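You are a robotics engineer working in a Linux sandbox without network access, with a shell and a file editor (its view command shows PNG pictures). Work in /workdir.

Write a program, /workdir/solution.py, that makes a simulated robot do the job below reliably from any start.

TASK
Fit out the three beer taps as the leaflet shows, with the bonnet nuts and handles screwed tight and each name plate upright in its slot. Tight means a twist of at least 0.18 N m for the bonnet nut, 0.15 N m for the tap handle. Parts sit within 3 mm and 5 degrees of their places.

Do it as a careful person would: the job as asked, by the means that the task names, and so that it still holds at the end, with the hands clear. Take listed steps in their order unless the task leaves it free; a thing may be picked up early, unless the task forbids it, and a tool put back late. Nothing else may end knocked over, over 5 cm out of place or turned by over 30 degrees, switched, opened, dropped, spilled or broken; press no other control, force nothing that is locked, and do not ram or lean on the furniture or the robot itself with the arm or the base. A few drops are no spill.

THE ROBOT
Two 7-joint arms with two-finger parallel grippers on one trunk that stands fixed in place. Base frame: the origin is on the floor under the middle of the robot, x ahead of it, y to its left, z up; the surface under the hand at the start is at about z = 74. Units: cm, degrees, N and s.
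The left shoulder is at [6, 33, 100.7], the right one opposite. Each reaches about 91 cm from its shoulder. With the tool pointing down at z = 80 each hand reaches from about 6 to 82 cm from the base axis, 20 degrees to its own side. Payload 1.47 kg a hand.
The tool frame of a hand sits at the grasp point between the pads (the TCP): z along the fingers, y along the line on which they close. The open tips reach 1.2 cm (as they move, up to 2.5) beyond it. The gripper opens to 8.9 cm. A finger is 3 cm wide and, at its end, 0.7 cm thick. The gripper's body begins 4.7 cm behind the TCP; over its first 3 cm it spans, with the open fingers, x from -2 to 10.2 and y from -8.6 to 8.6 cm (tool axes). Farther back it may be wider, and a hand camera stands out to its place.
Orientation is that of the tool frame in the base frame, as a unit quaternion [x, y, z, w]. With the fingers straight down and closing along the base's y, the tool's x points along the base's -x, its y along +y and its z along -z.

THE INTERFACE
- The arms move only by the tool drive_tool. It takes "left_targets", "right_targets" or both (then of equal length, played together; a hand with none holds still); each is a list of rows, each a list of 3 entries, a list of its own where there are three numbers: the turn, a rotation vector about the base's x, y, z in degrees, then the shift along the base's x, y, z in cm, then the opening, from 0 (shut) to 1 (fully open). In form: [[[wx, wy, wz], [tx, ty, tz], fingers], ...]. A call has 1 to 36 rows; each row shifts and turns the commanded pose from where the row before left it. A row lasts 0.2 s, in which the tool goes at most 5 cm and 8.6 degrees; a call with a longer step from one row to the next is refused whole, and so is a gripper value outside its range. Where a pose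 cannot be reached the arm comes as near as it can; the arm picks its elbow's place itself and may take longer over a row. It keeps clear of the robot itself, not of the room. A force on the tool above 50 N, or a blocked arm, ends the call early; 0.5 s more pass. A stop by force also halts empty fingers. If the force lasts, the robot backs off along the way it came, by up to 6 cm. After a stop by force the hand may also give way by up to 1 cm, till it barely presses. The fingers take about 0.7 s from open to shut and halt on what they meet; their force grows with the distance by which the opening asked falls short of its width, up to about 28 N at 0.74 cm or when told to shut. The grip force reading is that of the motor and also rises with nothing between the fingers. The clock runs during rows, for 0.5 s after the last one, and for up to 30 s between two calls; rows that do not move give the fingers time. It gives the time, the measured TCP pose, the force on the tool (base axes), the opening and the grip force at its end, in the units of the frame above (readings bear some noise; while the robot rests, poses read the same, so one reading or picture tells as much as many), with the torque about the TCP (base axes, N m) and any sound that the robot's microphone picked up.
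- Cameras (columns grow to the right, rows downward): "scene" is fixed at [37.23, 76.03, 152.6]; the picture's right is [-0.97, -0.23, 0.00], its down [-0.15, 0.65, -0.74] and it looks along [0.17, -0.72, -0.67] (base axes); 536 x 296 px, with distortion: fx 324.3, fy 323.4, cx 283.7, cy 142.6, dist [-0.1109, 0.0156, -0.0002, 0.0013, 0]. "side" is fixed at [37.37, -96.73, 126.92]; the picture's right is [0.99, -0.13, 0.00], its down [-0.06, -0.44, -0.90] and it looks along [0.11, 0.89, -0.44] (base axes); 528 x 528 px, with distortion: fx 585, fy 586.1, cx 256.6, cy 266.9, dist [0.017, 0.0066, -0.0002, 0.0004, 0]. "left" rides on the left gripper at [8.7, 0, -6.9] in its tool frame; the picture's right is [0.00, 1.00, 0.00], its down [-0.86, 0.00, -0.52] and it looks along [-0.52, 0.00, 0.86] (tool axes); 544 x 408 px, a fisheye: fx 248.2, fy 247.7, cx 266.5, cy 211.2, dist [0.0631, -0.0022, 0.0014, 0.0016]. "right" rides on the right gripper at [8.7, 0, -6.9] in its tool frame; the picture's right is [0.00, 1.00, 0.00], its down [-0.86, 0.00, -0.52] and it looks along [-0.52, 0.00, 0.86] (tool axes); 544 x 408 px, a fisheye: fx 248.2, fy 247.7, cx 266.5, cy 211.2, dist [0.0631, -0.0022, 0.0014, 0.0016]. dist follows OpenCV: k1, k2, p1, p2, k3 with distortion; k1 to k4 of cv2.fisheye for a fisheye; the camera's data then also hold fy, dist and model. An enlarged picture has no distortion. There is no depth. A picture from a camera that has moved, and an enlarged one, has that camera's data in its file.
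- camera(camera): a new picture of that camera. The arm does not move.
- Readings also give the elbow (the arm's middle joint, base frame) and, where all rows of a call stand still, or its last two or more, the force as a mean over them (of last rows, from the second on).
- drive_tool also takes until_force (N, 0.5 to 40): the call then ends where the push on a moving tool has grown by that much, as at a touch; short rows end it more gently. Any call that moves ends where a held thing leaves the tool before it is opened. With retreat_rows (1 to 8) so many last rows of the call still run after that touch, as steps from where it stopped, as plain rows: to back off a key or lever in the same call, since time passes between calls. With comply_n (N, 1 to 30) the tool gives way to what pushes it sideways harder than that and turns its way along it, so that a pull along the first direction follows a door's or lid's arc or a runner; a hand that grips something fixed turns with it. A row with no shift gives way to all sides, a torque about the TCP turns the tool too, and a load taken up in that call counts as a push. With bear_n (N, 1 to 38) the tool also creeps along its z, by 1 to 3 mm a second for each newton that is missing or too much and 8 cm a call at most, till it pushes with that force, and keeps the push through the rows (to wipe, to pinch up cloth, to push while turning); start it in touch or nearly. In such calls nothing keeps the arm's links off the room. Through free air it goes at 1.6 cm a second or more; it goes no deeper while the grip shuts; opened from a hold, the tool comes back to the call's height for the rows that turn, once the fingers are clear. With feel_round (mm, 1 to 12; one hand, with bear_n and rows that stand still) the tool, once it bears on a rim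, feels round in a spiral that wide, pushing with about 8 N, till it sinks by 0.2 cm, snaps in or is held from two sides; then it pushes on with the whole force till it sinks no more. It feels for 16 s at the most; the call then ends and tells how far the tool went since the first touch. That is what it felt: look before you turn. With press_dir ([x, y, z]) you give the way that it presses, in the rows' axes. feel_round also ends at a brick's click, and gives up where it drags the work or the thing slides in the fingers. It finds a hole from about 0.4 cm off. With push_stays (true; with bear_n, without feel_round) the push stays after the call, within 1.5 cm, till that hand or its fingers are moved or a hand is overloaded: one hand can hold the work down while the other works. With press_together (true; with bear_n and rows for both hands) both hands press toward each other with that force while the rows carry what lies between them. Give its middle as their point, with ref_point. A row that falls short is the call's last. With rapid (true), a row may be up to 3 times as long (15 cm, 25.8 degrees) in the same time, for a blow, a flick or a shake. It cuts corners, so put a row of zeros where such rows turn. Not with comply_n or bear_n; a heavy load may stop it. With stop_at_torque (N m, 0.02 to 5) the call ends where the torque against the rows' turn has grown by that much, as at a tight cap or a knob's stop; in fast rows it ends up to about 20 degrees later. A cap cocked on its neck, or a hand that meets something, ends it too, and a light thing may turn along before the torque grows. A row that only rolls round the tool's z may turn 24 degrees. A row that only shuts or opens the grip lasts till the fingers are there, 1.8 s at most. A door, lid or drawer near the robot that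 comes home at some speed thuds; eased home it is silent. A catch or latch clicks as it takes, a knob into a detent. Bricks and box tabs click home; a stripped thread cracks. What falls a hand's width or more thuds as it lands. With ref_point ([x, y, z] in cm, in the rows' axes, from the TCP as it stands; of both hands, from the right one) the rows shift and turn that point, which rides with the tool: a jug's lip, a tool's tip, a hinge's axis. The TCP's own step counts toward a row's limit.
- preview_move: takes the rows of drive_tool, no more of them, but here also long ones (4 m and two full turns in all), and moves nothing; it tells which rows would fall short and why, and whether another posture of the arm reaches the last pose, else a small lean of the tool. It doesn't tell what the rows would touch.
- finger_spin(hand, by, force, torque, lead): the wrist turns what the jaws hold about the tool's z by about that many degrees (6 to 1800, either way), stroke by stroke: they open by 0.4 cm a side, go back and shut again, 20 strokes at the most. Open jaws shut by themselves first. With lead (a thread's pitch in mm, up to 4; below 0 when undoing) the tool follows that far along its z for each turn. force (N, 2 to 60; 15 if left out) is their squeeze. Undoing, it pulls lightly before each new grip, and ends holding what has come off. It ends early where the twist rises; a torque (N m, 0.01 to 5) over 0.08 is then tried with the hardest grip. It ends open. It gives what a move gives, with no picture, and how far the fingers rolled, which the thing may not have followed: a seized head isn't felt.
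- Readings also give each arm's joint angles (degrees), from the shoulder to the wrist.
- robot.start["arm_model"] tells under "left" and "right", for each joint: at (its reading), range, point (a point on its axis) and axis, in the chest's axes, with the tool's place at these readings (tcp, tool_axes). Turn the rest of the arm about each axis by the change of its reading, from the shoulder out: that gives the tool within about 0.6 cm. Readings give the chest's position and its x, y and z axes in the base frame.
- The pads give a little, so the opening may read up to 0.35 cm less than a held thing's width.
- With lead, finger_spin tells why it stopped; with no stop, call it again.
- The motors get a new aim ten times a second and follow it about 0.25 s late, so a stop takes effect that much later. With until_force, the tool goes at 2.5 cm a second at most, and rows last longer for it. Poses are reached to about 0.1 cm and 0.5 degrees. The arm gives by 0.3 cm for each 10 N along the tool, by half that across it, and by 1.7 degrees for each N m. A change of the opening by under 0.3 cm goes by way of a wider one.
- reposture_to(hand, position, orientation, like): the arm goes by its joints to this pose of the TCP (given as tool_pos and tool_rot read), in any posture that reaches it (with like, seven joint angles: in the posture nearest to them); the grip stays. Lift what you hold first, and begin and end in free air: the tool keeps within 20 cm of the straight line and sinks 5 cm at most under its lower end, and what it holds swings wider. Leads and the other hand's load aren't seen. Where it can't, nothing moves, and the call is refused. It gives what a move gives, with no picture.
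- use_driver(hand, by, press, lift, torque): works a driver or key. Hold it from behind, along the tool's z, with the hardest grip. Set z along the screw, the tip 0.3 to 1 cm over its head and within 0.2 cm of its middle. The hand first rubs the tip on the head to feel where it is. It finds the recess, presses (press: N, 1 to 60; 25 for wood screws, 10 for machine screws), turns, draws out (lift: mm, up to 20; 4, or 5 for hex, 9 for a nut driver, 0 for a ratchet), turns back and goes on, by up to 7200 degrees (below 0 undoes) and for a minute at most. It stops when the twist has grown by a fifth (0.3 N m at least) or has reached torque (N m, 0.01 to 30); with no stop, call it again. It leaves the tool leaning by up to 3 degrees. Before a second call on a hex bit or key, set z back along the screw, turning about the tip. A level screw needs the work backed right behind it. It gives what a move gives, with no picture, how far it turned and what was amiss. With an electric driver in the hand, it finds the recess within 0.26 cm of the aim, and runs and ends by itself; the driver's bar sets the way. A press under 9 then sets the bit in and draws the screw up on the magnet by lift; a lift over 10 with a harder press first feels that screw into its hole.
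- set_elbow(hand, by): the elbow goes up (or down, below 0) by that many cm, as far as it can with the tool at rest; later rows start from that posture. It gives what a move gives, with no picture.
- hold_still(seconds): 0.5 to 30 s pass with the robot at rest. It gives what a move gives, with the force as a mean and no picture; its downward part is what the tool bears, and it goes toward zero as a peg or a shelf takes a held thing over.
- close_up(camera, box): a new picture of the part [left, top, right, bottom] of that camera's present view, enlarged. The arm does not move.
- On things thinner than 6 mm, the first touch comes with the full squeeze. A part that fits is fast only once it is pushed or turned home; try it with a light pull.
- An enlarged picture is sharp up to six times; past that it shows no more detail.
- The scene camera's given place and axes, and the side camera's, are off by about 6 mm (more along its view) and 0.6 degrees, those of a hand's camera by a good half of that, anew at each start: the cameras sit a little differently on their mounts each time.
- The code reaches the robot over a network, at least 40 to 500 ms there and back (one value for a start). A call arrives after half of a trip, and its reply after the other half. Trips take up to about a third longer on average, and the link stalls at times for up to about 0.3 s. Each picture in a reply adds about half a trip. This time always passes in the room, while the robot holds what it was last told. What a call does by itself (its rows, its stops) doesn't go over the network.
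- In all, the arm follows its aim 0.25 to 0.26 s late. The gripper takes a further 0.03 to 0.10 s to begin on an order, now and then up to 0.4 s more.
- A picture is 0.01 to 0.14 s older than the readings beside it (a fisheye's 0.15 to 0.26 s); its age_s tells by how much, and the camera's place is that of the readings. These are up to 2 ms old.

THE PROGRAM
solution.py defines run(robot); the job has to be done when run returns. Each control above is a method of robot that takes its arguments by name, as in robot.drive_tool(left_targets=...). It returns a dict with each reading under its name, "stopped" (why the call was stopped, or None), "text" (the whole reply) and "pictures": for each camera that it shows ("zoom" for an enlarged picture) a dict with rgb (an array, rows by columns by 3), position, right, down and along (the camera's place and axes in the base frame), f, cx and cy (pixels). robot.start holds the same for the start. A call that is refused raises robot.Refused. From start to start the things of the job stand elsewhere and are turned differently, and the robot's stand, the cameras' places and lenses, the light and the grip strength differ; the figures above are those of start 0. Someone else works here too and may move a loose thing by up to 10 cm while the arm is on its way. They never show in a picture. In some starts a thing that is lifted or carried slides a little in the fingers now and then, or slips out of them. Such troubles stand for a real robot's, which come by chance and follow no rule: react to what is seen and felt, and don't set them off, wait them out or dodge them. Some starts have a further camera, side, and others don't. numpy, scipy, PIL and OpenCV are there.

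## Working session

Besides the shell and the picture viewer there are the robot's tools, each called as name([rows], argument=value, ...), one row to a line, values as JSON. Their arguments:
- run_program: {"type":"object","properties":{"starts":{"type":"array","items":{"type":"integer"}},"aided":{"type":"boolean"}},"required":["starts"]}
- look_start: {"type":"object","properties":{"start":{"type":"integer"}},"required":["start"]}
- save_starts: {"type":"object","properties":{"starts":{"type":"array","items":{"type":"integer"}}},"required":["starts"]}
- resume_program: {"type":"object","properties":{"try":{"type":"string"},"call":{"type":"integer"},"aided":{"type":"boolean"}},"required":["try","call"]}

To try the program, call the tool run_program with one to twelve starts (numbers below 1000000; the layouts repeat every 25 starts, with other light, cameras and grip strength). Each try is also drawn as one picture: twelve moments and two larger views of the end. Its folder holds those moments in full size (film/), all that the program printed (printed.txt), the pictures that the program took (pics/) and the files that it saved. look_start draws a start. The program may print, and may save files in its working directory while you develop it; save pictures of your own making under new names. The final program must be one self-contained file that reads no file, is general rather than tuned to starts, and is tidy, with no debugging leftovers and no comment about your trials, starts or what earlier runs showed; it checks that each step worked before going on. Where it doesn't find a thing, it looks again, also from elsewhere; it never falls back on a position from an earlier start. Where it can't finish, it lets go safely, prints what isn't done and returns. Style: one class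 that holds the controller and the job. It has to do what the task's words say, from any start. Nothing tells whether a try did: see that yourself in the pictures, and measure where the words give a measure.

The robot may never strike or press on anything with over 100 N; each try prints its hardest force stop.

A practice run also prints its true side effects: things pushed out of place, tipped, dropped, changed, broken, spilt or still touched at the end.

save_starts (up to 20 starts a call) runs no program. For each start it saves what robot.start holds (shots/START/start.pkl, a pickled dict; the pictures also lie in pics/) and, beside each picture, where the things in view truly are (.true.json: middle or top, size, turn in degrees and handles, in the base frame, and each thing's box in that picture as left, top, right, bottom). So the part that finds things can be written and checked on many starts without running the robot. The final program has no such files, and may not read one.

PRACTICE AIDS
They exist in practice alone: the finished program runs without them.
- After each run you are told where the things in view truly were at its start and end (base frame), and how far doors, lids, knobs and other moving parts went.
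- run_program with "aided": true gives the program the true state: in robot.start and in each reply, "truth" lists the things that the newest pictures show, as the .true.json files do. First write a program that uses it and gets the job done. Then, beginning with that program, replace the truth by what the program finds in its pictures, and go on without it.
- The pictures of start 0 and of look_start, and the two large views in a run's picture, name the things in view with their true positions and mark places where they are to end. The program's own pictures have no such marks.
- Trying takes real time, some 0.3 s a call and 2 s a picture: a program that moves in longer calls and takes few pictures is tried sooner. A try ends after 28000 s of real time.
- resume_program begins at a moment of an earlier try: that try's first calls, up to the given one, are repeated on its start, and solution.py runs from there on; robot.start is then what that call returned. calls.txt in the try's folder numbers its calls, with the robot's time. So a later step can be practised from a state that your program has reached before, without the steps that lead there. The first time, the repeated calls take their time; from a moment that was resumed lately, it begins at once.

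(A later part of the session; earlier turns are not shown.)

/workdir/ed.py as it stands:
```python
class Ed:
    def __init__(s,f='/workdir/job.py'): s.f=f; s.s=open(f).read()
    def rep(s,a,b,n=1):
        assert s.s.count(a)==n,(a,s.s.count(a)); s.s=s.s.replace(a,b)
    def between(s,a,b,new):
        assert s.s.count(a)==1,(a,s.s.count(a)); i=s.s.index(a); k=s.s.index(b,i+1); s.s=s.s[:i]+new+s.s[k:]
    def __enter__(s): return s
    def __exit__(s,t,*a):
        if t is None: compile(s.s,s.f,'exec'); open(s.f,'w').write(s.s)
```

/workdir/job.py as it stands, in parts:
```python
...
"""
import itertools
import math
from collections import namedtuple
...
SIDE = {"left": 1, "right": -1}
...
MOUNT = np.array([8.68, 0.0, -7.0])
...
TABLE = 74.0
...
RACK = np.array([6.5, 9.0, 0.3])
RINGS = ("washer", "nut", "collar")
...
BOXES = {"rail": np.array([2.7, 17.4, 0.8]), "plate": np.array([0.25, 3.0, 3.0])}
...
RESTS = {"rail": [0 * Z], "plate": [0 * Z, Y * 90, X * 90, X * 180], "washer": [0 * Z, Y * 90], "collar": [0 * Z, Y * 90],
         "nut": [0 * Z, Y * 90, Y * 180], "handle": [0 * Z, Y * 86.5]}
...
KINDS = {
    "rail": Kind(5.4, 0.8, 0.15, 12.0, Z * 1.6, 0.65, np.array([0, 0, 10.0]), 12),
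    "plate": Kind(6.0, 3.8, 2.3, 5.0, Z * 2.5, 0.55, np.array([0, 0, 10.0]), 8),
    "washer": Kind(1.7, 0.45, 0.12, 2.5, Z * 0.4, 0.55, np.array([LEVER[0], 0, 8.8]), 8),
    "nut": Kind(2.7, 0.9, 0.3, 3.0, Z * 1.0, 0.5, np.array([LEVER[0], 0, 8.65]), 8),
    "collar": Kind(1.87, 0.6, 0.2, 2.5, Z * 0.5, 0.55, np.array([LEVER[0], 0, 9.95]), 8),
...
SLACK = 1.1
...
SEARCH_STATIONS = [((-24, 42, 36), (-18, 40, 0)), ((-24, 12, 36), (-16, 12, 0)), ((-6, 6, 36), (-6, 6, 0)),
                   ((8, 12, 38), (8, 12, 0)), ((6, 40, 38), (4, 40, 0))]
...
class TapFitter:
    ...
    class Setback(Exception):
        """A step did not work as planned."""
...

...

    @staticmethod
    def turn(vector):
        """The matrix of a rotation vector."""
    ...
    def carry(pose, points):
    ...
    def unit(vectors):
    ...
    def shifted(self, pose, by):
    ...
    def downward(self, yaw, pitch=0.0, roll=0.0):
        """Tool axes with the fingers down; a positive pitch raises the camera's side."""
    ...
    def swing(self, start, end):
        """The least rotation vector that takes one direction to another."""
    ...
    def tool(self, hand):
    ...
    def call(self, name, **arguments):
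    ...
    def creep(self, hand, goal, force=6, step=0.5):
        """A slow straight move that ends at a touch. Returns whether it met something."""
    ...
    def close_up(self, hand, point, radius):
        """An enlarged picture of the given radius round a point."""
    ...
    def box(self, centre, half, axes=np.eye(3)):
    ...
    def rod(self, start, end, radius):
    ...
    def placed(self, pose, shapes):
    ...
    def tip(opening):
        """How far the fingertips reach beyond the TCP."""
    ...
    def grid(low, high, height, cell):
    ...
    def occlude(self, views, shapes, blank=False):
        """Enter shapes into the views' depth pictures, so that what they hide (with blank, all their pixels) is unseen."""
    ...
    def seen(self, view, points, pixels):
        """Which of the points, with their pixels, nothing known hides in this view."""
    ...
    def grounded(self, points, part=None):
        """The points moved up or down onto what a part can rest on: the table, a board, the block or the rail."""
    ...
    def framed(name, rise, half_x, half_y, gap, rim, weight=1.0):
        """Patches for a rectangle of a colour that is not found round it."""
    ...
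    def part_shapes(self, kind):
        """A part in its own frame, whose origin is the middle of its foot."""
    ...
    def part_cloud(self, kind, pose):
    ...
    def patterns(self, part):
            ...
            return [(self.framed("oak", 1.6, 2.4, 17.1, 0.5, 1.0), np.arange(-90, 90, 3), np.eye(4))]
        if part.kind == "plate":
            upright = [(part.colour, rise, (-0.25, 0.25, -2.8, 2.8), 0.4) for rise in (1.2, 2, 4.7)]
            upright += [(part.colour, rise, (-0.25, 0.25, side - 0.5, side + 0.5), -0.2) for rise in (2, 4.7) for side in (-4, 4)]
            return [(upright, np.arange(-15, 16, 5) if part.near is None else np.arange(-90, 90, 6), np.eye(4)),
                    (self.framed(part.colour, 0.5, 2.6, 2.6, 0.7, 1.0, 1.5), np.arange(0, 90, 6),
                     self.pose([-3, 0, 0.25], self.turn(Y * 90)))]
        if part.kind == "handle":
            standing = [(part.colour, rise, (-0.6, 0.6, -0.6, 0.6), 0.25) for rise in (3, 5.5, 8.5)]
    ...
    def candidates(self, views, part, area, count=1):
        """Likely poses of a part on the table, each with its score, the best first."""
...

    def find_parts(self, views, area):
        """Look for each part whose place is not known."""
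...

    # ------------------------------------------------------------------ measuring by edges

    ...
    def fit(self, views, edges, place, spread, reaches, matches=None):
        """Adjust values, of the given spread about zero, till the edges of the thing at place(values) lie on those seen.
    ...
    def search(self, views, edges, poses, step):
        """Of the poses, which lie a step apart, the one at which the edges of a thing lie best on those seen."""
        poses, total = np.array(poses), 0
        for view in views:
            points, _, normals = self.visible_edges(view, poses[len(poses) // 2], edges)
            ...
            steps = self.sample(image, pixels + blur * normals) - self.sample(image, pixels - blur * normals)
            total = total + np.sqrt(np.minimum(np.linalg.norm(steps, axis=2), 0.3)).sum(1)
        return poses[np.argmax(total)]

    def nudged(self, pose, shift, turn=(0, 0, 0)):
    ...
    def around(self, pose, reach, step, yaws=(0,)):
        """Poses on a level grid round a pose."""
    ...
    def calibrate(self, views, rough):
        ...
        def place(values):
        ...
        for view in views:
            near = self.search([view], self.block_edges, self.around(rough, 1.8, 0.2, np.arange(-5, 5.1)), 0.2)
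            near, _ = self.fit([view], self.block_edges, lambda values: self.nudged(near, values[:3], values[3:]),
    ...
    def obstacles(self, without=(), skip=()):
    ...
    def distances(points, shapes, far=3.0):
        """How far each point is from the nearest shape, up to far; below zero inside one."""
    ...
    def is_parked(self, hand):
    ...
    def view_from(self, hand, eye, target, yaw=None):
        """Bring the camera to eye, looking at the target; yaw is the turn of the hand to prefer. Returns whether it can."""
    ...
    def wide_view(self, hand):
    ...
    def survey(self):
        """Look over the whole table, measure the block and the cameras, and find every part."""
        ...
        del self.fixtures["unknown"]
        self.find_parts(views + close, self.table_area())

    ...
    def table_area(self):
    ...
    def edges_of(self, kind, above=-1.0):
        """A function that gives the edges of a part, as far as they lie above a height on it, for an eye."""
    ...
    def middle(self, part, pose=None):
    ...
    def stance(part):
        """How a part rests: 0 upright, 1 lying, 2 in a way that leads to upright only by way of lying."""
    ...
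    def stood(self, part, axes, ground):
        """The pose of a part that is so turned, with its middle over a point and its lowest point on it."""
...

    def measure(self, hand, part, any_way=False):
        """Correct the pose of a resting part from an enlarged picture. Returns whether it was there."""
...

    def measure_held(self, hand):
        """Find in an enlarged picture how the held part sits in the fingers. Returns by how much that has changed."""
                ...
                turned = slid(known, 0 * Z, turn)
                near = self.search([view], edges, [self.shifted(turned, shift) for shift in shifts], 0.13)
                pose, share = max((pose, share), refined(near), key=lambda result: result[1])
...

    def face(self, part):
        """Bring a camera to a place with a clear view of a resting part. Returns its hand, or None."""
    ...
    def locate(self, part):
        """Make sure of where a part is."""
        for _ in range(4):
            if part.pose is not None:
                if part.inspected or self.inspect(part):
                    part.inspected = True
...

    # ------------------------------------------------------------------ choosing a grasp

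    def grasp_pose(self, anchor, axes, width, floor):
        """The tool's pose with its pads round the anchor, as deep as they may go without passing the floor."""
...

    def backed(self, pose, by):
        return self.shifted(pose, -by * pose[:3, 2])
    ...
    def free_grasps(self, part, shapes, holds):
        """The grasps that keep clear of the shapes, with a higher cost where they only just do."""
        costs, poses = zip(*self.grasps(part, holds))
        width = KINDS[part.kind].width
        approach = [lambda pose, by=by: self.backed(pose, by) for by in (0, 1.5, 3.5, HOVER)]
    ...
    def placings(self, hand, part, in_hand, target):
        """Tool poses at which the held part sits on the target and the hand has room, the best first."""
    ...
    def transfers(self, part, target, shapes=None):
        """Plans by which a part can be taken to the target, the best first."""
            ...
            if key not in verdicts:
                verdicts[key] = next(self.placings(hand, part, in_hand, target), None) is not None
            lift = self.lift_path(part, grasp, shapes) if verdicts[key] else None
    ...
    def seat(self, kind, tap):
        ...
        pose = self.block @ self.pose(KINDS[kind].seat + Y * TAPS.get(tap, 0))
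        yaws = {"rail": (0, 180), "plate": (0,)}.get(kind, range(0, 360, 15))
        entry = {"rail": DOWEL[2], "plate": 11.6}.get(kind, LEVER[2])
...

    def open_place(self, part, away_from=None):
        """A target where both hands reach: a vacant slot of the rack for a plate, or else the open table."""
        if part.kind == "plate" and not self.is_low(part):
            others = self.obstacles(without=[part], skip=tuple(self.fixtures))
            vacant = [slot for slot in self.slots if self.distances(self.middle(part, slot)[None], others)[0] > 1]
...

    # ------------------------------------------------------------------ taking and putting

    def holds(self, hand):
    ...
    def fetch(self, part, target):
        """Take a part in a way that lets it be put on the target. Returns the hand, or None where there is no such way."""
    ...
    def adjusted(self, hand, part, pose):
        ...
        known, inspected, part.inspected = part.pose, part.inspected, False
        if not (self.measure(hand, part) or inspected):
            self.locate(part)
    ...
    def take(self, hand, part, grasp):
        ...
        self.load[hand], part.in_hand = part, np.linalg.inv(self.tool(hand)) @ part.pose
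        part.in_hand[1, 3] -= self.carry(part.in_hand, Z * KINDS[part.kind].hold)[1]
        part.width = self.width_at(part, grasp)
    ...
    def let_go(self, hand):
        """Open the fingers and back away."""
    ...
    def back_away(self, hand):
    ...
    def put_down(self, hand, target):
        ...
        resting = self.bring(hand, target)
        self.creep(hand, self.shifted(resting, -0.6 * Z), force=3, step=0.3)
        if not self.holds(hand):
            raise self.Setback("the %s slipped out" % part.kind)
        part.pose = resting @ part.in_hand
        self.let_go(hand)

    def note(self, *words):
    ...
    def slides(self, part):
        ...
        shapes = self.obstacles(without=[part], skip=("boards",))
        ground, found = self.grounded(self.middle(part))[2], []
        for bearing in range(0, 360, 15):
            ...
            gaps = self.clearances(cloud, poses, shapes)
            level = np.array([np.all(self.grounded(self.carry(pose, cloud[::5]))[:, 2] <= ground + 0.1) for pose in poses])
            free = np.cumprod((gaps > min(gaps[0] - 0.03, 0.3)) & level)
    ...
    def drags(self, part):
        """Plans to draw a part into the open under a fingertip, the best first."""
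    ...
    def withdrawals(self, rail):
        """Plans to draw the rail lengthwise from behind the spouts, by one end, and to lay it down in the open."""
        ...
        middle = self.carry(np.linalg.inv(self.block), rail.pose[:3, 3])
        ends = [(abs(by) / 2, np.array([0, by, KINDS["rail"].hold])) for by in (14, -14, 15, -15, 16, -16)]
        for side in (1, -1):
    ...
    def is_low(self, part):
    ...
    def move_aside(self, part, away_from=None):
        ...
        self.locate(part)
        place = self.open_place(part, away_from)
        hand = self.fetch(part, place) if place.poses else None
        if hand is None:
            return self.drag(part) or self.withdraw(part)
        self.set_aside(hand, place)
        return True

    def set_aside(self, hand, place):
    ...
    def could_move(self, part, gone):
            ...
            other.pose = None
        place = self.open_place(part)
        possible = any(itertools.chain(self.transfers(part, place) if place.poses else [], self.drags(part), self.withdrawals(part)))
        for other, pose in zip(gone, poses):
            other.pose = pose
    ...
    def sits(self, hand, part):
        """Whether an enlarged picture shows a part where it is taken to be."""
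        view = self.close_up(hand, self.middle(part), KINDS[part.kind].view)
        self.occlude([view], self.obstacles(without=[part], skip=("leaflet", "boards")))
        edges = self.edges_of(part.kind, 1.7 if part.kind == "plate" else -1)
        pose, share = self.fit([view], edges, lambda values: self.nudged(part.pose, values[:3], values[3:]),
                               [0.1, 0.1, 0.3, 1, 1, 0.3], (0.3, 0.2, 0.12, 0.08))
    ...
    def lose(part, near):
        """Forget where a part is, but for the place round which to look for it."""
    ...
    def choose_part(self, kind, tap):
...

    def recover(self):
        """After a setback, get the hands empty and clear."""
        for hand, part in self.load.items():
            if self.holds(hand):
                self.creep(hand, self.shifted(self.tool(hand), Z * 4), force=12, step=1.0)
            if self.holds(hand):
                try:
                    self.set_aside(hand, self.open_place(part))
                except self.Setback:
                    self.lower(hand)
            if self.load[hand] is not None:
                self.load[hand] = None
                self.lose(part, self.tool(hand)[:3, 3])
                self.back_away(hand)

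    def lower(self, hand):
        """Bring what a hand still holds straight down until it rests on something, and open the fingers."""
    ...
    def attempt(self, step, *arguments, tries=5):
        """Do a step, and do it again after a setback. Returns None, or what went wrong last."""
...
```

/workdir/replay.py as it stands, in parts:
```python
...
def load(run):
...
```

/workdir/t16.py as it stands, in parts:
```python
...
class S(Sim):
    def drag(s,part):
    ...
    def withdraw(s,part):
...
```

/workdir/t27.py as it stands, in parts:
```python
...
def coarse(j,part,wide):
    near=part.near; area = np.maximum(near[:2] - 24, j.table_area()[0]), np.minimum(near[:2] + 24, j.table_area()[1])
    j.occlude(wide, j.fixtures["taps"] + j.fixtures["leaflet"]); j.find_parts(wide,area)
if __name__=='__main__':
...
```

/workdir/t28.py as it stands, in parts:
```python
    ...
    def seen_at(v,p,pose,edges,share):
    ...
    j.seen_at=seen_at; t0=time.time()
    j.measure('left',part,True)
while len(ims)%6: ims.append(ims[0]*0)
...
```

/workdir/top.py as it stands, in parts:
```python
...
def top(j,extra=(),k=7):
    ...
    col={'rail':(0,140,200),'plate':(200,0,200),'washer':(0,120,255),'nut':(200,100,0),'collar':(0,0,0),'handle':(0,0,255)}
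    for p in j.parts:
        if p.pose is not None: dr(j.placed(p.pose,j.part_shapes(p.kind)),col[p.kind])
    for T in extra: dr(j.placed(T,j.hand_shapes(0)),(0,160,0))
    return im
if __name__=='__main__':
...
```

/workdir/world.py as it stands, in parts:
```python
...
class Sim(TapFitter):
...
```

```bash
cd /workdir; cat > e1.py <<'EOF'
from ed import Ed
with Ed() as e:
    e.rep('''        """Of the poses, which lie a step apart, the one at which the edges of a thing lie best on those seen."""
        poses, total = np.array(poses), 0
''','''        """Of the poses, which lie a step apart, the one at which the edges of a thing lie best on those seen, and how well."""
        poses, total = np.array(poses), np.zeros(len(poses))
''')
    e.rep('''            total = total + np.sqrt(np.minimum(np.linalg.norm(steps, axis=2), 0.3)).sum(1)
        return poses[np.argmax(total)]
''','''            total += np.sqrt(np.minimum(np.linalg.norm(steps, axis=2), 0.3) / len(points)).sum(1)
        return poses[np.argmax(total)], total.max()
''')
    e.rep("near = self.search([view], self.block_edges,","near, _ = self.search([view], self.block_edges,")
    e.rep("near = self.search([view], edges, [self.shifted(turned, shift)","near, _ = self.search([view], edges, [self.shifted(turned, shift)")
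    e.between('    def measure(self, hand, part, any_way=False):','    def measure_held(','''    def portrait(self, hand, part):
        """An enlarged picture of a resting part, with what hides it entered."""
        view = self.close_up(hand, self.middle(part), KINDS[part.kind].view)
        self.occlude([view], self.obstacles(without=[part], skip=("leaflet", "boards")))
        return view

    def measure(self, views, part, any_way=False):
        """Correct the pose of a resting part from enlarged pictures. Returns whether it was there."""
        def edges_at(pose):
            return self.edges_of(part.kind, 1.4 if part.kind == "plate" and pose[2, 2] > 0.9 else -1)

        def searched(guess, reach, step, yaws):
            turns = part.kind in BOXES or abs(guess[2, 2]) < 0.9
            step *= 1.9 if turns else 1
            return self.search(views, edges_at(guess), self.around(guess, reach, step, yaws if turns else [0]), step)

        def fitted(near, views):
            loose = part.kind not in RINGS and (abs(near[2, 2]) < 0.9 or any_way and part.kind in BOXES)
            spread = [0.5, 0.5, 0.3, 3, 3, 3] if loose else [0.5, 0.5, 0.03, 0.1, 0.1, 3]
            return self.fit(views, edges_at(near), lambda values: self.nudged(near, values[:3], values[3:]), spread,
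                            (0.4, 0.3) * any_way + (0.2, 0.12, 0.08))

        guesses = self.guesses(part, views[0].eye, any_way)
        if any_way:
            found = [searched(guess, 0.8 if part.kind in RINGS else 2.8, 0.1, (-4, 0, 4)) for guess in guesses]
            nears = [pose for pose, _ in sorted(found, key=lambda pair: -pair[1])[:36]]
        else:
            nears = [searched(guess, 1.3, 0.08, np.arange(-6, 6.1, 1.5))[0] for guess in guesses]
        results = [fitted(near, views) for near in nears]
        if len(views) > 1:
            results = [(pose, np.mean([fitted(pose, [view])[1] for view in views])) for pose, _ in results]
        pose, share = max(results, key=lambda result: result[1])
        for view in views:
            self.seen_at(view, part, pose, edges_at(pose), share)
        if share < KINDS[part.kind].sure:
            return False
        part.pose = pose
        return True

''')
    e.between('    def face(self, part):','    # ------------------------------------------------------------------ choosing a grasp','''    def face(self, part, unlike=()):
        """Bring a camera to a place with a clear view of a resting part, unlike the views given. Returns its hand, or None."""
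        centre, shapes = self.middle(part), self.obstacles(without=[part])
        cloud = self.part_cloud(part.kind, part.pose)
        cloud = cloud[::len(cloud) // 25 + 1]
        options = []
        for reach, slope, bearing in itertools.product((17, 26), (40, 55, 70, 82), range(0, 360, 30)):
            sight = self.turn(Z * bearing) @ self.turn(Y * -slope)[:, 0]
            eye = centre + (reach + KINDS[part.kind].view - 3) * sight
            rays = cloud + np.arange(1, 22, 0.4)[:, None, None] * self.unit(eye - cloud)
            worth = 3 * np.mean(self.distances(rays.reshape(-1, 3), shapes).reshape(rays.shape[:2]).min(0) > 0.35)
            worth += (part.kind == "plate") * min(abs(sight @ part.pose[:3, 0]), 0.55) * 2 - reach / 30 - abs(slope - 65) / 100
            worth -= sum(5 * max(0, sight @ self.unit(view.eye - centre) - 0.8) for view in unlike)
            for hand in HANDS:
                stretch = np.linalg.norm(eye - self.arm[hand].points[1])
                options.append((worth - max(0, stretch - 55) / 20 - self.is_parked(hand) / 5, hand, eye))
        for _, hand, eye in sorted(options, key=lambda option: -option[0])[:80]:
            if self.view_from(hand, eye, centre):
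                self.call("hold_still", seconds=0.5)
                return hand
        return None

    def inspect(self, part):
        """Find from two places close by how a part rests. Returns False where it is seen not to be there."""
        views = []
        for _ in range(2):
            hand = self.face(part, unlike=views)
            if hand is not None:
                views.append(self.portrait(hand, part))
        part.inspected = not views or self.measure(views, part, any_way=True)
        return part.inspected

    def locate(self, part):
        """Make sure of where a part is. If it is not there, look round that place, and then all over the table."""
        if part.pose is not None and (part.inspected or self.inspect(part)):
            return
        if part.pose is not None:
            self.lose(part, self.middle(part))
        views = []
        for near, least in ((part.near, 0.45), (None, 0.33), (None, 0.22)):
            views += self.search_views(near)
            area = self.table_area()
            if near is not None:
                area = np.maximum(near[:2] - 26, area[0]), np.minimum(near[:2] + 26, area[1])
            for score, pose in self.candidates(views, part, area, 3) if views else []:
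                if score > least:
                    part.pose = pose
                    if self.inspect(part):
                        return
                    part.not_at.append(self.rod(self.middle(part) - 2 * Z, self.middle(part) + 2 * Z, 0.2))
                    part.pose = None
        part.not_at = []
        raise self.Setback("a %s is not to be found" % part.kind)

    def search_views(self, near):
        """Wide pictures round a place, or without one of the whole table, with the known things entered."""
        shift = self.random.uniform(-4, 4, 3) * [1, 1, 0]
        if near is None:
            stations = [(hand, self.carry(self.block, np.multiply([eye, target], [1, SIDE[hand], 1]) + shift))
                        for hand in HANDS for eye, target in SEARCH_STATIONS]
        else:
            ground = np.array([*near[:2], TABLE]) + shift / 2
            stations = [(HANDS[int(near[1] < 0)], (ground + offset, ground + np.multiply(offset, [0.3, 0.3, 0])))
                        for offset in ([-12, 9, 32], [-12, -9, 32], [4, -9, 36], [4, 9, 36])]
        views = [self.wide_view(hand) for hand, (eye, target) in stations if self.view_from(hand, eye, target)]
        self.occlude(views, self.fixtures["taps"] + self.fixtures["leaflet"])
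        for part in self.parts:
            if part.pose is not None:
                self.occlude(views, self.placed(part.pose, self.part_shapes(part.kind)), blank=part.kind != "rail")
        return views

''')
    e.between('    def find_parts(self, views, area):','    # ------------------------------------------------------------------ measuring by edges','''    def find_parts(self, views):
        """Look for all the parts in the pictures of the survey."""
        for kind, colour in dict.fromkeys((part.kind, part.colour) for part in self.parts):
            alike = [part for part in self.parts if (part.kind, part.colour) == (kind, colour)]
            for part, (score, pose) in zip(alike, self.candidates(views, alike[0], self.table_area(), len(alike))):
                part.score = score
                if score > 0.3:
                    part.pose = pose
                    if kind == "plate" and self.stance(part) == 0:
                        self.fixtures.setdefault("rack", []).extend(self.placed(pose, [self.box(Z * 0.7, [0.8, 3.6, 0.7])]))
                    self.occlude(views, self.placed(pose, self.part_shapes(kind)), blank=True)

''')
    e.rep("self.find_parts(views + close, self.table_area())","self.find_parts(views + close)")
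    e.rep("if not (self.measure(hand, part) or inspected):","if not (self.measure([self.portrait(hand, part)], part) or inspected):")
    e.rep('''        view = self.close_up(hand, self.middle(part), KINDS[part.kind].view)
        self.occlude([view], self.obstacles(without=[part], skip=("leaflet", "boards")))
        edges = self.edges_of(part.kind, 1.7 if part.kind == "plate" else -1)
''','''        view, edges = self.portrait(hand, part), self.edges_of(part.kind, 1.7 if part.kind == "plate" else -1)
''')
    e.rep('''        if part.kind == "plate":
            upright =''','''        if part.kind == "plate":
            flat = (self.framed(part.colour, 0.5, 2.6, 2.6, 0.7, 1.0, 1.5), np.arange(0, 90, 6), self.pose([-3, 0, 0.25], self.turn(Y * 90)))
            upright =''')
    e.rep('''np.arange(-90, 90, 6), np.eye(4)),
                    (self.framed(part.colour, 0.5, 2.6, 2.6, 0.7, 1.0, 1.5), np.arange(0, 90, 6),
                     self.pose([-3, 0, 0.25], self.turn(Y * 90)))]
''','''np.arange(-90, 90, 6), np.eye(4)), flat]
''')
    e.rep('''            flat = (self.framed(part.colour, 0.5, 2.6, 2.6, 0.7, 1.0, 1.5), np.arange(0, 90, 6), self.pose([-3, 0, 0.25], self.turn(Y * 90)))
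''','''            flat = self.framed(part.colour, 0.5, 2.6, 2.6, 0.7, 1.0, 1.0 if part.near is None else 1.6)
''')
    e.rep("np.eye(4)), flat]","np.eye(4)),\n                    (flat, np.arange(0, 90, 6), self.pose([-3, 0, 0.25], self.turn(Y * 90)))]")
EOF
python3 e1.py
python3 - <<'EOF'
s=open('/workdir/t27.py').read()
s=s.replace("j.find_parts(wide,area)","""
    for p in j.parts:
        if p.pose is not None: j.occlude(wide, j.placed(p.pose, j.part_shapes(p.kind)), blank=p.kind != "rail")
    part.score,pose=j.candidates(wide,part,area)[0]; part.pose=pose if part.score>.3 else None""")
open('/workdir/t27.py','w').write(s)
s=open('/workdir/t28.py').read()
s=s.replace("j.measure('left',part,True)","j.measure([j.portrait('left',part)],part,True)")
open('/workdir/t28.py','w').write(s)
EOF
(timeout 560 python3 t28.py plate,rail > /tmp/a.txt 2>&1 &  timeout 560 python3 t28.py nut; wait); cat /tmp/a.txt
```

```text
0:107 nut share 0.78 err [-0.11 -0.02 -0.  ] tilt 0 0 1.8s
0:128 nut share 0.88 err [ 0.01 -0.09  0.01] tilt 0 0 1.7s
0:149 nut share 0.87 err [-0.11 -0.01 -0.  ] tilt 0 0 1.9s
13:111 nut share 0.98 err [ 0.05 -0.01  0.03] tilt 180 180 1.9s
13:139 nut share 0.84 err [-0.09  0.05 -0.  ] tilt 0 0 1.8s
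13:161 nut share 0.87 err [0.07 0.07 0.03] tilt 180 180 1.7s
16:152 nut share 0.89 err [ 0.14 -0.    0.02] tilt 0 0 2.2s
16:172 nut share 0.84 err [-0.01 -0.   -0.08] tilt 90 90 1.8s
16:201 nut share 0.96 err [0.   0.08 0.  ] tilt 0 0 2.1s
2:111 nut share 1.00 err [ 0.01 -0.01  0.01] tilt 180 180 2.6s
2:136 nut share 0.82 err [ 0.03 -0.03 -0.09] tilt 90 90 3.3s
2:159 nut share 0.80 err [ 0.01  0.08 -0.09] tilt 90 90 1.8s
22:113 nut share 0.67 err [ 0.04  0.04 -0.07] tilt 90 90 2.2s
22:136 nut share 0.93 err [ 0.03 -0.1   0.01] tilt 0 0 2.2s
22:160 nut share 0.91 err [-0.1  -0.04 -0.08] tilt 90 90 1.7s
3:137 nut share 0.95 err [ 0.04 -0.02  0.  ] tilt 0 0 2.2s
3:161 nut share 0.85 err [ 0.   -0.13 -0.07] tilt 90 90 2.1s
3:181 nut share 0.89 err [-0.01 -0.07  0.04] tilt 180 180 1.9s
4:116 nut share 0.89 err [-0.02 -0.06  0.  ] tilt 0 0 2.2s
4:140 nut share 0.92 err [ 0.01  0.07 -0.07] tilt 90 90 1.4s
4:164 nut share 0.96 err [-0.01  0.03 -0.08] tilt 90 90 1.7s
6:108 nut share 0.84 err [-0.01  0.03 -0.07] tilt 90 90 1.7s
6:128 nut share 0.82 err [ 0.08 -0.03 -0.08] tilt 90 90 1.4s
6:152 nut share 0.96 err [-0.04 -0.07  0.01] tilt 0 0 1.4s
0:65 plate share 0.98 err [-0.03 -0.15 -0.19] tilt 90 89 14.3s
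0:85 plate share 0.97 err [-0.06 -0.09 -0.08] tilt 90 90 13.9s
13:66 plate share 1.00 err [-0.05 -0.15 -0.18] tilt 0 91 16.1s
13:87 plate share 0.77 err [-0.03 -0.05 -0.71] tilt 90 93 12.1s
16:61 rail share 0.99 err [ 0.04 -0.06  0.02] tilt 2 2 0.4s
16:84 plate share 0.98 err [ 0.03 -0.06 -0.22] tilt 90 91 10.2s
16:106 plate share 1.00 err [-0.05  0.08 -0.04] tilt 90 90 21.0s
16:130 plate share 0.99 err [-0.01  0.06 -0.02] tilt 90 88 11.3s
2:67 plate share 0.98 err [-0.04  0.01 -0.02] tilt 0 1 18.5s
2:89 plate share 0.60 err [-0.09 -0.12 -0.38] tilt 9 1 19.1s
22:66 plate share 0.93 err [-0.05  0.05  0.08] tilt 90 90 10.7s
22:89 plate share 1.00 err [ 0.06 -0.07 -0.09] tilt 0 0 12.7s
3:86 plate share 1.00 err [-0.08 -0.03  0.  ] tilt 0 2 17.0s
3:111 plate share 0.99 err [-0.14 -0.06 -0.16] tilt 90 90 10.8s
4:48 rail share 1.00 err [ 0.   -0.02 -0.04] tilt 0 0 0.3s
4:71 plate share 0.65 err [ 0.09  0.7  -0.03] tilt 173 94 16.7s
4:94 plate share 0.75 err [ 0.31 -0.56 -0.41] tilt 9 178 22.1s
6:63 plate share 0.87 err [ 0.02 -0.03 -0.01] tilt 90 90 14.2s
6:86 plate share 0.98 err [-0.06  0.06 -0.05] tilt 90 92 20.2s
```

```bash
cd /workdir; cat > e1.py <<'EOF'
from ed import Ed
with Ed() as e:
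    e.between('    def grasp_pose(self, anchor','    def backed(','''    def grasp_pose(self, axes, width, floor):
        """The tool's pose with its pads round the origin, as deep as they may go without passing the floor."""
        pad = (self.grid((-1.5, -3.8), (1.51, 0.01), 0, 0.1).reshape(-1, 3)[:, [0, 2, 1]] + Z * self.tip(width)) @ axes.T
        height = max(floor - pad[:, 2].min(), -(self.tip(width) - 2.2) * axes[2, 2])
        chord = pad[np.abs(pad[:, 2] + height - max(0.0, floor)) < 0.25].mean(0)
        return self.pose([*-chord[:2], height], axes)

    def holds_on(self, part, anywhere):
        """The points by which a part may be held, each with a cost and the line across it on which the fingers close.

        With anywhere, those are added that only do for carrying."""
        hold, axes = Z * KINDS[part.kind].hold, part.pose[:3, :3]
        if part.kind == "rail":
            return [(abs(by) / 2, hold + Y * by, axes[:, 0]) for by in (0, 3, -3, 6, -6)]
        if part.kind == "plate":
            return [(0, hold, axes[:, 1])] + [(0.5, Z * BOXES["plate"][2], axes[:, 2])] * anywhere
        lying = self.stance(part) == 1
        offsets = [0] + ([-1.5, -3, -4.5, -6.5] if lying else [1.2, 2.0]) * (part.kind == "handle" and anywhere)
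        return [(abs(by) / 2, hold + Z * by, self.unit(np.cross(Z, axes[:, 2])) if lying else None) for by in offsets]

    def grasps(self, part, holds):
        """Ways to take a part as it rests, as pairs of a cost and a tool pose."""
        kind, upright = KINDS[part.kind], self.stance(part) == 0
        lowest = self.part_cloud(part.kind, part.pose)[:, 2].min()
        asides = (0, 0.5, -0.5, 0.9, -0.9) if part.kind in RINGS or upright == (part.kind == "handle") else (0,)
        found = []
        for cost, hold, across in holds:
            anchor = self.carry(part.pose, hold)
            floor = max(self.grounded(anchor, part)[2], lowest - 0.1, anchor[2] - 1.5) + 0.12
            if upright:
                floor = part.pose[2, 3] + kind.floor
            if across is None:
                turns = [self.turn(Z * yaw) for yaw in range(0, 360, 15)]
            elif abs(across[2]) < 0.5:
                yaw = np.degrees(np.arctan2(across[1], across[0]))
                turns = [self.turn(self.swing(across * [1, 1, 0], across)) @ self.turn(Z * (yaw + by)) for by in (90, -90)]
                floor += abs(across[2]) * (kind.width / 2 + SLACK)
            else:
                continue
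            for pitch in (0, 15, -15, 30, -30, 45, -45, 55, 65):
                level = self.grasp_pose(self.downward(0, pitch), kind.width, floor - anchor[2])
                found += [(cost + abs(pitch) / 12 + (pitch < 0) + 2.5 * abs(aside), self.pose(anchor, axes) @ self.shifted(level, X * aside))
                          for axes, aside in itertools.product(turns, asides)]
        return found

''')
    e.rep('''        costs, poses = zip(*self.grasps(part, holds))
        width = KINDS''','''        grasps = self.grasps(part, holds)
        if not grasps:
            return []
        costs, poses = zip(*grasps)
        width = KINDS''')
    e.rep('yaws = {"rail": (0, 180), "plate": (0,)}.get(kind, range(0, 360, 15))','yaws = range(0, 360, 180 if kind in BOXES else 15)')
    e.between('    def open_place(self, part, away_from=None):','    # ------------------------------------------------------------------ taking and putting','''    def open_places(self, part, away_from=None):
        """Targets for a part that is set aside, the better first: nearer to upright, with its top to the robot, as it rests."""
        stance, rests, around = self.stance(part), RESTS[part.kind], range(0, 360, 30)
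        if part.kind == "plate" and stance < 2:
            others = self.obstacles(without=[part], skip=tuple(self.fixtures))
            for slot in self.slots:
                if self.distances(self.middle(part, slot)[None], others)[0] > 1:
                    yield SimpleNamespace(poses=[slot, slot @ self.pose(axes=self.turn(Z * 180))], seat=True, rise=3.0)
        if stance > (part.kind not in RINGS):
            for drop in (0.4, 1.3):
                yield self.open_place(part, self.turn(rests[stance - 1]), around, away_from, drop)
        if stance == 1:
            yield self.open_place(part, self.turn(rests[1]), (150, 180, 210), away_from)
        if stance or part.kind != "plate":
            yield self.open_place(part, part.pose[:3, :3], around, away_from)

    def open_place(self, part, axes, yaws, away_from, drop=0.0):
        """A target on the open table, where both hands reach, for a part so turned; it may be let go from a little above it."""
        places = self.carry(self.block, self.grid((-26, -36), (-7, 37), 0, 3).reshape(-1, 3))
        ways = np.linalg.norm((places - self.middle(part))[:, :2], axis=1)
        turned = [self.stood(part, self.turn(Z * yaw) @ axes, Z * drop) for yaw in yaws]
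        room = np.array([self.room(part, [self.shifted(pose, place) for place in places])
                         for pose in (turned[:1] if part.kind in RINGS else turned)])
        costs = np.linalg.norm(places[:, :2] - [44, 0], axis=1) / 30 + ways / 40 + 9 * (ways < 4) - 8 * room
        if self.part_cloud(part.kind, turned[0])[:, 2].max() > 5:
            costs += np.maximum(0, 26 - np.linalg.norm(places - self.block[:3, 3], axis=1)) / 4
        if away_from is not None:
            costs += (25 - self.distances(places, self.placed(away_from.pose, self.part_shapes(away_from.kind)), 25.0)) / 4
        best = np.argsort(costs + np.zeros((len(turned), 1)), axis=None, kind="stable")[:36]
        return SimpleNamespace(poses=[self.shifted(turned[i // len(places)], places[i % len(places)]) for i in best],
                               seat=False, rise=3.0, drop=drop)

''')
    e.rep('''        if part.kind == "plate" and not self.is_low(part):
            self.slots.append(part.pose)''','''        if part.kind == "plate" and part.near is None:
            self.slots.append(part.pose)''')
    e.rep("part.in_hand[1, 3] -= self.carry(part.in_hand, Z * KINDS[part.kind].hold)[1]","part.in_hand[1, 3] -= self.middle(part, part.in_hand)[1]")
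    e.rep('''        self.creep(hand, self.shifted(resting, -0.6 * Z), force=3, step=0.3)
        if not self.holds(hand):
            raise self.Setback("the %s slipped out" % part.kind)
        part.pose = resting @ part.in_hand
        self.let_go(hand)
''','''        self.creep(hand, self.shifted(resting, -(0.6 + target.drop) * Z), force=3, step=0.3)
        if not self.holds(hand):
            raise self.Setback("the %s slipped out" % part.kind)
        part.pose = self.shifted(resting, -target.drop * Z) @ part.in_hand
        self.let_go(hand)
        if target.drop:
            self.locate(part)
''')
    e.rep("ground, found = self.grounded(self.middle(part))[2], []","ground, found = self.grounded(self.middle(part), part)[2], []")
    e.rep("self.grounded(self.carry(pose, cloud[::5]))[:, 2]","self.grounded(self.carry(pose, cloud[::5]), part)[:, 2]")
    e.rep('''ends = [(abs(by) / 2, np.array([0, by, KINDS["rail"].hold])) for by''','''ends = [(abs(by) / 2, np.array([0, by, KINDS["rail"].hold]), rail.pose[:3, 0]) for by''')
    e.rep('''        place = self.open_place(part, away_from)
        hand = self.fetch(part, place) if place.poses else None
        if hand is None:
            return self.drag(part) or self.withdraw(part)
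        self.set_aside(hand, place)
        return True
''','''        for place in self.open_places(part, away_from):
            hand = self.fetch(part, place)
            if hand is not None:
                self.set_aside(hand, place)
                return True
        return self.drag(part) or self.withdraw(part)
''')
    e.rep('''        place = self.open_place(part)
        possible = any(itertools.chain(self.transfers(part, place) if place.poses else [], self.drags(part), self.withdrawals(part)))
''','''        transfers = (plan for place in self.open_places(part) for plan in self.transfers(part, place))
        possible = any(itertools.chain(transfers, self.drags(part), self.withdrawals(part)))
''')
    e.between('    def recover(self):','    def lower(self, hand):','''    def recover(self):
        """After a setback, get the hands empty and clear."""
        for hand, part in self.load.items():
            if self.holds(hand):
                self.creep(hand, self.shifted(self.tool(hand), Z * 4), force=12, step=1.0)
            if self.holds(hand):
                places = (place for place in self.open_places(part) if any(map(np.any, self.placings(hand, part, part.in_hand, place))))
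                with contextlib.suppress(self.Setback, StopIteration):
                    self.set_aside(hand, next(places))
                self.lower(hand)
            if self.load[hand] is not None:
                self.load[hand] = None
                self.lose(part, self.tool(hand)[:3, 3])
                self.back_away(hand)

''')
    e.rep("import itertools\n","import contextlib\nimport itertools\n")
    e.rep('''        for _ in range(4):
            if not part.fitted:
                hand = self.fetch''','''        for _ in range(6):
            if not part.fitted:
                hand = self.fetch''')
EOF
python3 e1.py; cat world.py; cat t16.py
```

```text
# offline planning sandbox from the truth, with a kinematic fake robot
from off import *
import copy
C=pickle.load(open('/workdir/cal.pkl','rb')); P=pickle.load(open('/workdir/parts.pkl','rb'))
START=pickle.load(open('/workdir/runs/020_start4/log.pkl','rb'))['start']
class Fake:
    class Refused(Exception): pass
    def __init__(s): s.start=START; s.q={h:np.array(START[h+'_joint angles'],float) for h in HANDS}; s.op={h:8.88 for h in HANDS}; s.clock=0; s.short=0
    def reply(s,stopped=None):
        r=dict(stopped=stopped,clock=round(s.clock,1),text='')
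        for h in HANDS:
            T=s.j.forward(h,s.q[h])[0]; p=s.j.load[h]
            r.update({h+'_tool_pos':T[:3,3].tolist(),h+'_tool_rot':Rotation.from_matrix(T[:3,:3]).as_quat().tolist(),h+'_joint angles':s.q[h].tolist(),h+'_opening':max(s.op[h],p.width if p else 0),h+'_force':[0,0,0],h+'_wrist_torque':[0,0,0]})
        return r
    def drive_tool(s,**a):
        h='left' if 'left_targets' in a else 'right'; T=s.j.forward(h,s.q[h])[0]; s.clock+=.9
        for w,t,f in a[h+'_targets']:
            assert np.linalg.norm(t)<=5.001 and (np.linalg.norm(w)<=8.6 or abs(np.dot(w,T[:3,2]))>.999*np.linalg.norm(w)),(w,t)
            T=s.j.nudged(T,t,w); s.op[h]=f*8.88; s.clock+=.2; q=s.q[h]
            for k in range(12):
                tool,pts,ax=s.j.forward(h,q); e=np.r_[(T[:3,3]-tool[:3,3])/20,np.radians(s.j.turn_of(T@np.linalg.inv(tool)))]
                J=np.vstack([np.cross(ax,tool[:3,3]-pts).T/20,ax.T]); q=np.clip(q+np.degrees(J.T@np.linalg.solve(J@J.T+2e-3*np.eye(6),e)),*s.j.arm[h].limits.T)
                if abs(e).max()<2e-4: break
            s.q[h]=q
        return s.reply()
    def reposture_to(s,hand,like,**a): s.q[hand]=np.array(like); s.clock+=5; s.j.notes.append('R'); return s.reply()
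    def hold_still(s,seconds): s.clock+=seconds; return s.reply()
class Sim(TapFitter):
    def measure(s,hand,part): return True
    def look_for(s,part): s.note('LOOK_FOR'); part.inspected=True
    def measure_held(s,*a,**k): return 0
    def confirm(s,part,hand=None): part.fitted=True
    def note(s,*w): s.notes.append(' '.join(map(str,w)))
def world(n,cls=Sim):
    r=Fake(); j=cls(r); r.j=j; j.notes=[]; j.reading=r.reply(); parts,fx=copy.deepcopy(P[n])
    tr=TR[str(n)]; errs=[]
    for p,q in zip(j.parts,parts):
        c=centre(j,q); t=min((t for t in tr if t['name']==NAME[q.kind]),key=lambda t:np.linalg.norm(np.array(t['centre'])-c))
        p.pose=j.shifted(q.pose,np.array(t['centre'])-c)
        if q.kind in('rail','plate'): p.pose[:3,:3]=j.turn(Z*((t['yaw']+180)%180-90))
    j.block=j.pose([*(nominal(n)[:2]-[.1,0]),74])
    j.fixtures={'taps':j.placed(j.block,j.tap_shapes()),'leaflet':fx['leaflet'],'boards':fx['boards'],
      'pegs':j.placed(j.shifted(fx['boards'][0].pose,-.45*Z),[j.rod(PEG*i*[1,1,0],PEG*[i,i,1],.9) for i in(-1,0,1)]),
      'rack':[x for p in j.parts if p.kind=='plate' for x in j.placed(p.pose,[j.box(Z*.7,[.8,3.6,.7])])]}
    return j
def rel(j,p): return (j.middle(p)-j.block[:3,3])[:2].round(1)
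from world import *
import sys,traceback
class S(Sim):
    def drag(s,part):
        t=time.time(); r0=rel(s,part); ok=Sim.drag(s,part); s.note('drag',ok,'->',rel(s,part)); return ok
    def withdraw(s,part):
        ok=Sim.withdraw(s,part); s.note('withdraw',ok,'->',rel(s,part)); return ok
    def put_down(s,hand,target):
        p=s.load[hand]; Sim.put_down(s,hand,target); s.note('down',p.kind,rel(s,p))
    def note(s,*w):
        if w[0] not in('touch',): Sim.note(s,*w)
    def put_on(s,hand,target):
        part=s.load[hand]; seated=s.bring(hand,target); s.creep(hand,seated); part.pose=target.poses[0]; s.let_go(hand)
    def screw(s,part,entry):
        top=part.pose[:3,3]+Z*THREADS[part.kind].grip; h=s.come_over(top,KINDS[part.kind].width+SLACK); part.pose=s.shifted(part.pose,-.65*Z)
    def survey(s):
        for h in HANDS: s.park(h)
def job(n,steps=None):
    j=world(n,S); t0=time.time(); st=j.steps(); j.steps=lambda:st[:steps]
    nt=j.note; cnt=[0]
    def note(*w):
        nt(*w); cnt[0]+=w[0]=='SETBACK'
        if cnt[0]>2: raise KeyError
    j.note=note
    try: j.work()
    except KeyError: pass
    print(n,f'{time.time()-t0:.0f}s sim {j.robot.clock:.0f}',' | '.join(j.notes).replace('array',''),flush=True); return j
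if __name__=='__main__':
    for n in [int(a) for a in sys.argv[1:]] or STARTS: job(n)
```

```bash
cd /workdir; cat > e1.py <<'EOF'
from ed import Ed
with Ed() as e:
    e.rep("if any(map(np.any, self.placings(hand, part, part.in_hand, place))))","if self.can_place(hand, part, part.in_hand, place))")
    e.rep("next(self.placings(hand, part, in_hand, target), None) is not None","self.can_place(hand, part, in_hand, target)")
    e.rep('''    @staticmethod
    def has_failed(''','''    def can_place(self, hand, part, in_hand, target):
        return next(self.placings(hand, part, in_hand, target), None) is not None

    @staticmethod
    def has_failed(''')
s=open('world.py').read()
s=s.replace('''    def measure(s,hand,part): return True
    def look_for(s,part): s.note('LOOK_FOR'); part.inspected=True
''','''    def measure(s,views,part,any_way=False): return True
    def portrait(s,hand,part): return SimpleNamespace(eye=s.carry(s.tool(hand),MOUNT))
    def search_views(s,near): s.note('LOOK_FOR'); return []
''').replace("'boards':fx['boards'],","'boards':[fx['boards'][0],j.box([*fx['boards'][1].pose[:2,3],74.3],RACK)],")
open('world.py','w').write(s)
EOF
python3 e1.py
cat > t31.py <<'EOF'
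from t16 import *
class S2(S):
    def put_down(s,hand,target):
        p=s.load[hand]; h=s.tool(hand); Sim.put_down(s,hand,target); s.note('down',hand[0],'st',s.stance(p),rel(s,p),'drop',target.drop)
    def take(s,hand,part,grasp):
        s.note('take',hand[0],'lean %.0f'%np.degrees(np.arccos(-grasp[2,2]))); S.take(s,hand,part,grasp)
    def put_on(s,hand,target):
        S.put_on(s,hand,target); s.note('on','lean %.0f'%np.degrees(np.arccos(-s.tool(hand)[2,2])))
def case(n,kind,rest,seed):
    rng=np.random.default_rng(seed); j=world(n,S2); j.survey(); t0=time.time()
    steps=j.steps(); k=[i for i,s in enumerate(steps) if s[0]==kind][rng.integers(3)]
    for kd,tap in steps[:k]:
        p=j.choose_part(kd,tap); 
        if kd=='plate': j.slots.append(p.pose)
        p.pose=j.seat(kd,tap).poses[0]; p.fitted=True
    tap=steps[k][1]; p=j.choose_part(kind,tap)
    if kind=='plate': j.slots.append(p.pose)
    while True:
        at=j.carry(j.block,[rng.uniform(-28,12),rng.uniform(-35,20),0]); p.pose=None; p.near=at
        pose=j.stood(p,j.turn(Z*rng.uniform(0,360))@j.turn(RESTS[kind][rest]),j.grounded(at,p))
        if j.distances(j.part_cloud(kind,pose)+Z*.05,j.obstacles()).min()>0: break
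    p.pose=pose; r0=(j.middle(p)-j.block[:3,3]).round(); c0=j.robot.clock
    tr=j.attempt(j.fit_part,p,tap,tries=2)
    print('OK  ' if not tr else 'FAIL',n,kind,rest,seed,r0,pose[:2,2].round(1),f'{time.time()-t0:.0f}s sim {j.robot.clock-c0:.0f}',' | '.join(j.notes).replace('array',''),flush=True); return j
if __name__=='__main__':
    kind,rest=sys.argv[1],int(sys.argv[2])
    for seed in range(int(sys.argv[3]),int(sys.argv[4])): case([0,7,10,14,2,1,19,13][seed%8],kind,rest,seed)
EOF
(timeout 280 python3 t31.py nut 1 0 8 > /tmp/a.txt 2>&1 &  timeout 280 python3 t31.py plate 1 0 8; wait); cat /tmp/a.txt
```

```text
OK   0 plate 1 0 [-17. -33.   0.] [1.  0.1] 1s sim 24 take r lean 0 | on lean 90
OK   7 plate 1 1 [ 10. -27.   0.] [ 0.9 -0.3] 1s sim 23 take r lean 0 | on lean 90
OK   10 plate 1 2 [-16.  10.   0.] [0.8 0.5] 1s sim 23 take l lean 0 | on lean 90
OK   14 plate 1 3 [-24. -11.   0.] [-1.   0.1] 1s sim 32 take l lean 15 | on lean 75
OK   2 plate 1 4 [-8. 19.  0.] [0.9 0.5] 4s sim 81 free plate [-7.55 18.69  0.25] | take l lean 15 | down l st 1 [-20.  -6.] drop 0.0 | take r lean 0 | on lean 90
OK   1 plate 1 5 [-26. -14.   0.] [-0.8  0.5] 1s sim 31 take r lean 0 | on lean 90
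OK   19 plate 1 6 [-14. -15.   0.] [-0.7  0.7] 3s sim 75 free plate [-14.27 -14.7    0.25] | take l lean 0 | down l st 1 [-23. -12.] drop 0.0 | R | take r lean 0 | on lean 90
OK   13 plate 1 7 [8. 8. 0.] [0.2 1. ] 5s sim 86 free plate [7.89 7.66 0.25] | R | take l lean 15 | down l st 1 [-20.  -6.] drop 0.0 | take r lean 0 | on lean 90
OK   0 nut 1 0 [-17. -33.   1.] [1.  0.1] 1s sim 30 take r lean 0 | on lean 90
OK   7 nut 1 1 [ 10. -27.   1.] [ 0.9 -0.3] 1s sim 30 take r lean 0 | on lean 90
OK   10 nut 1 2 [-16.  10.   1.] [0.8 0.5] 1s sim 32 take l lean 0 | on lean 90
OK   14 nut 1 3 [-19.   9.   1.] [-0.9 -0.5] 1s sim 38 take l lean 0 | on lean 90
OK   2 nut 1 4 [-8. 19.  1.] [0.9 0.5] 3s sim 81 free nut [-7.55 18.69  1.31] | take l lean 0 | down l st 1 [-20.  -6.] drop 0.0 | R | take r lean 0 | on lean 90
FAIL 1 nut 1 5 [ 4. -7.  1.] [-0.2  1. ] 19s sim 11 free nut [ 4.32 -6.66  1.31] | drag False -> [ 4.3 -6.7] | withdraw False -> [ 4.3 -6.7] | SETBACK there is no way to take the nut | free nut [ 4.32 -6.66  1.31] | drag False -> [ 4.3 -6.7] | withdraw False -> [ 4.3 -6.7] | SETBACK there is no way to take the nut
OK   19 nut 1 6 [-14. -15.   1.] [-0.7  0.7] 1s sim 28 take l lean 45 | on lean 45
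OK   13 nut 1 7 [8. 8. 1.] [0.2 1. ] 10s sim 85 free nut [7.89 7.66 1.31] | drag True -> [9.4 7.7] | take l lean 30 | on lean 60
```

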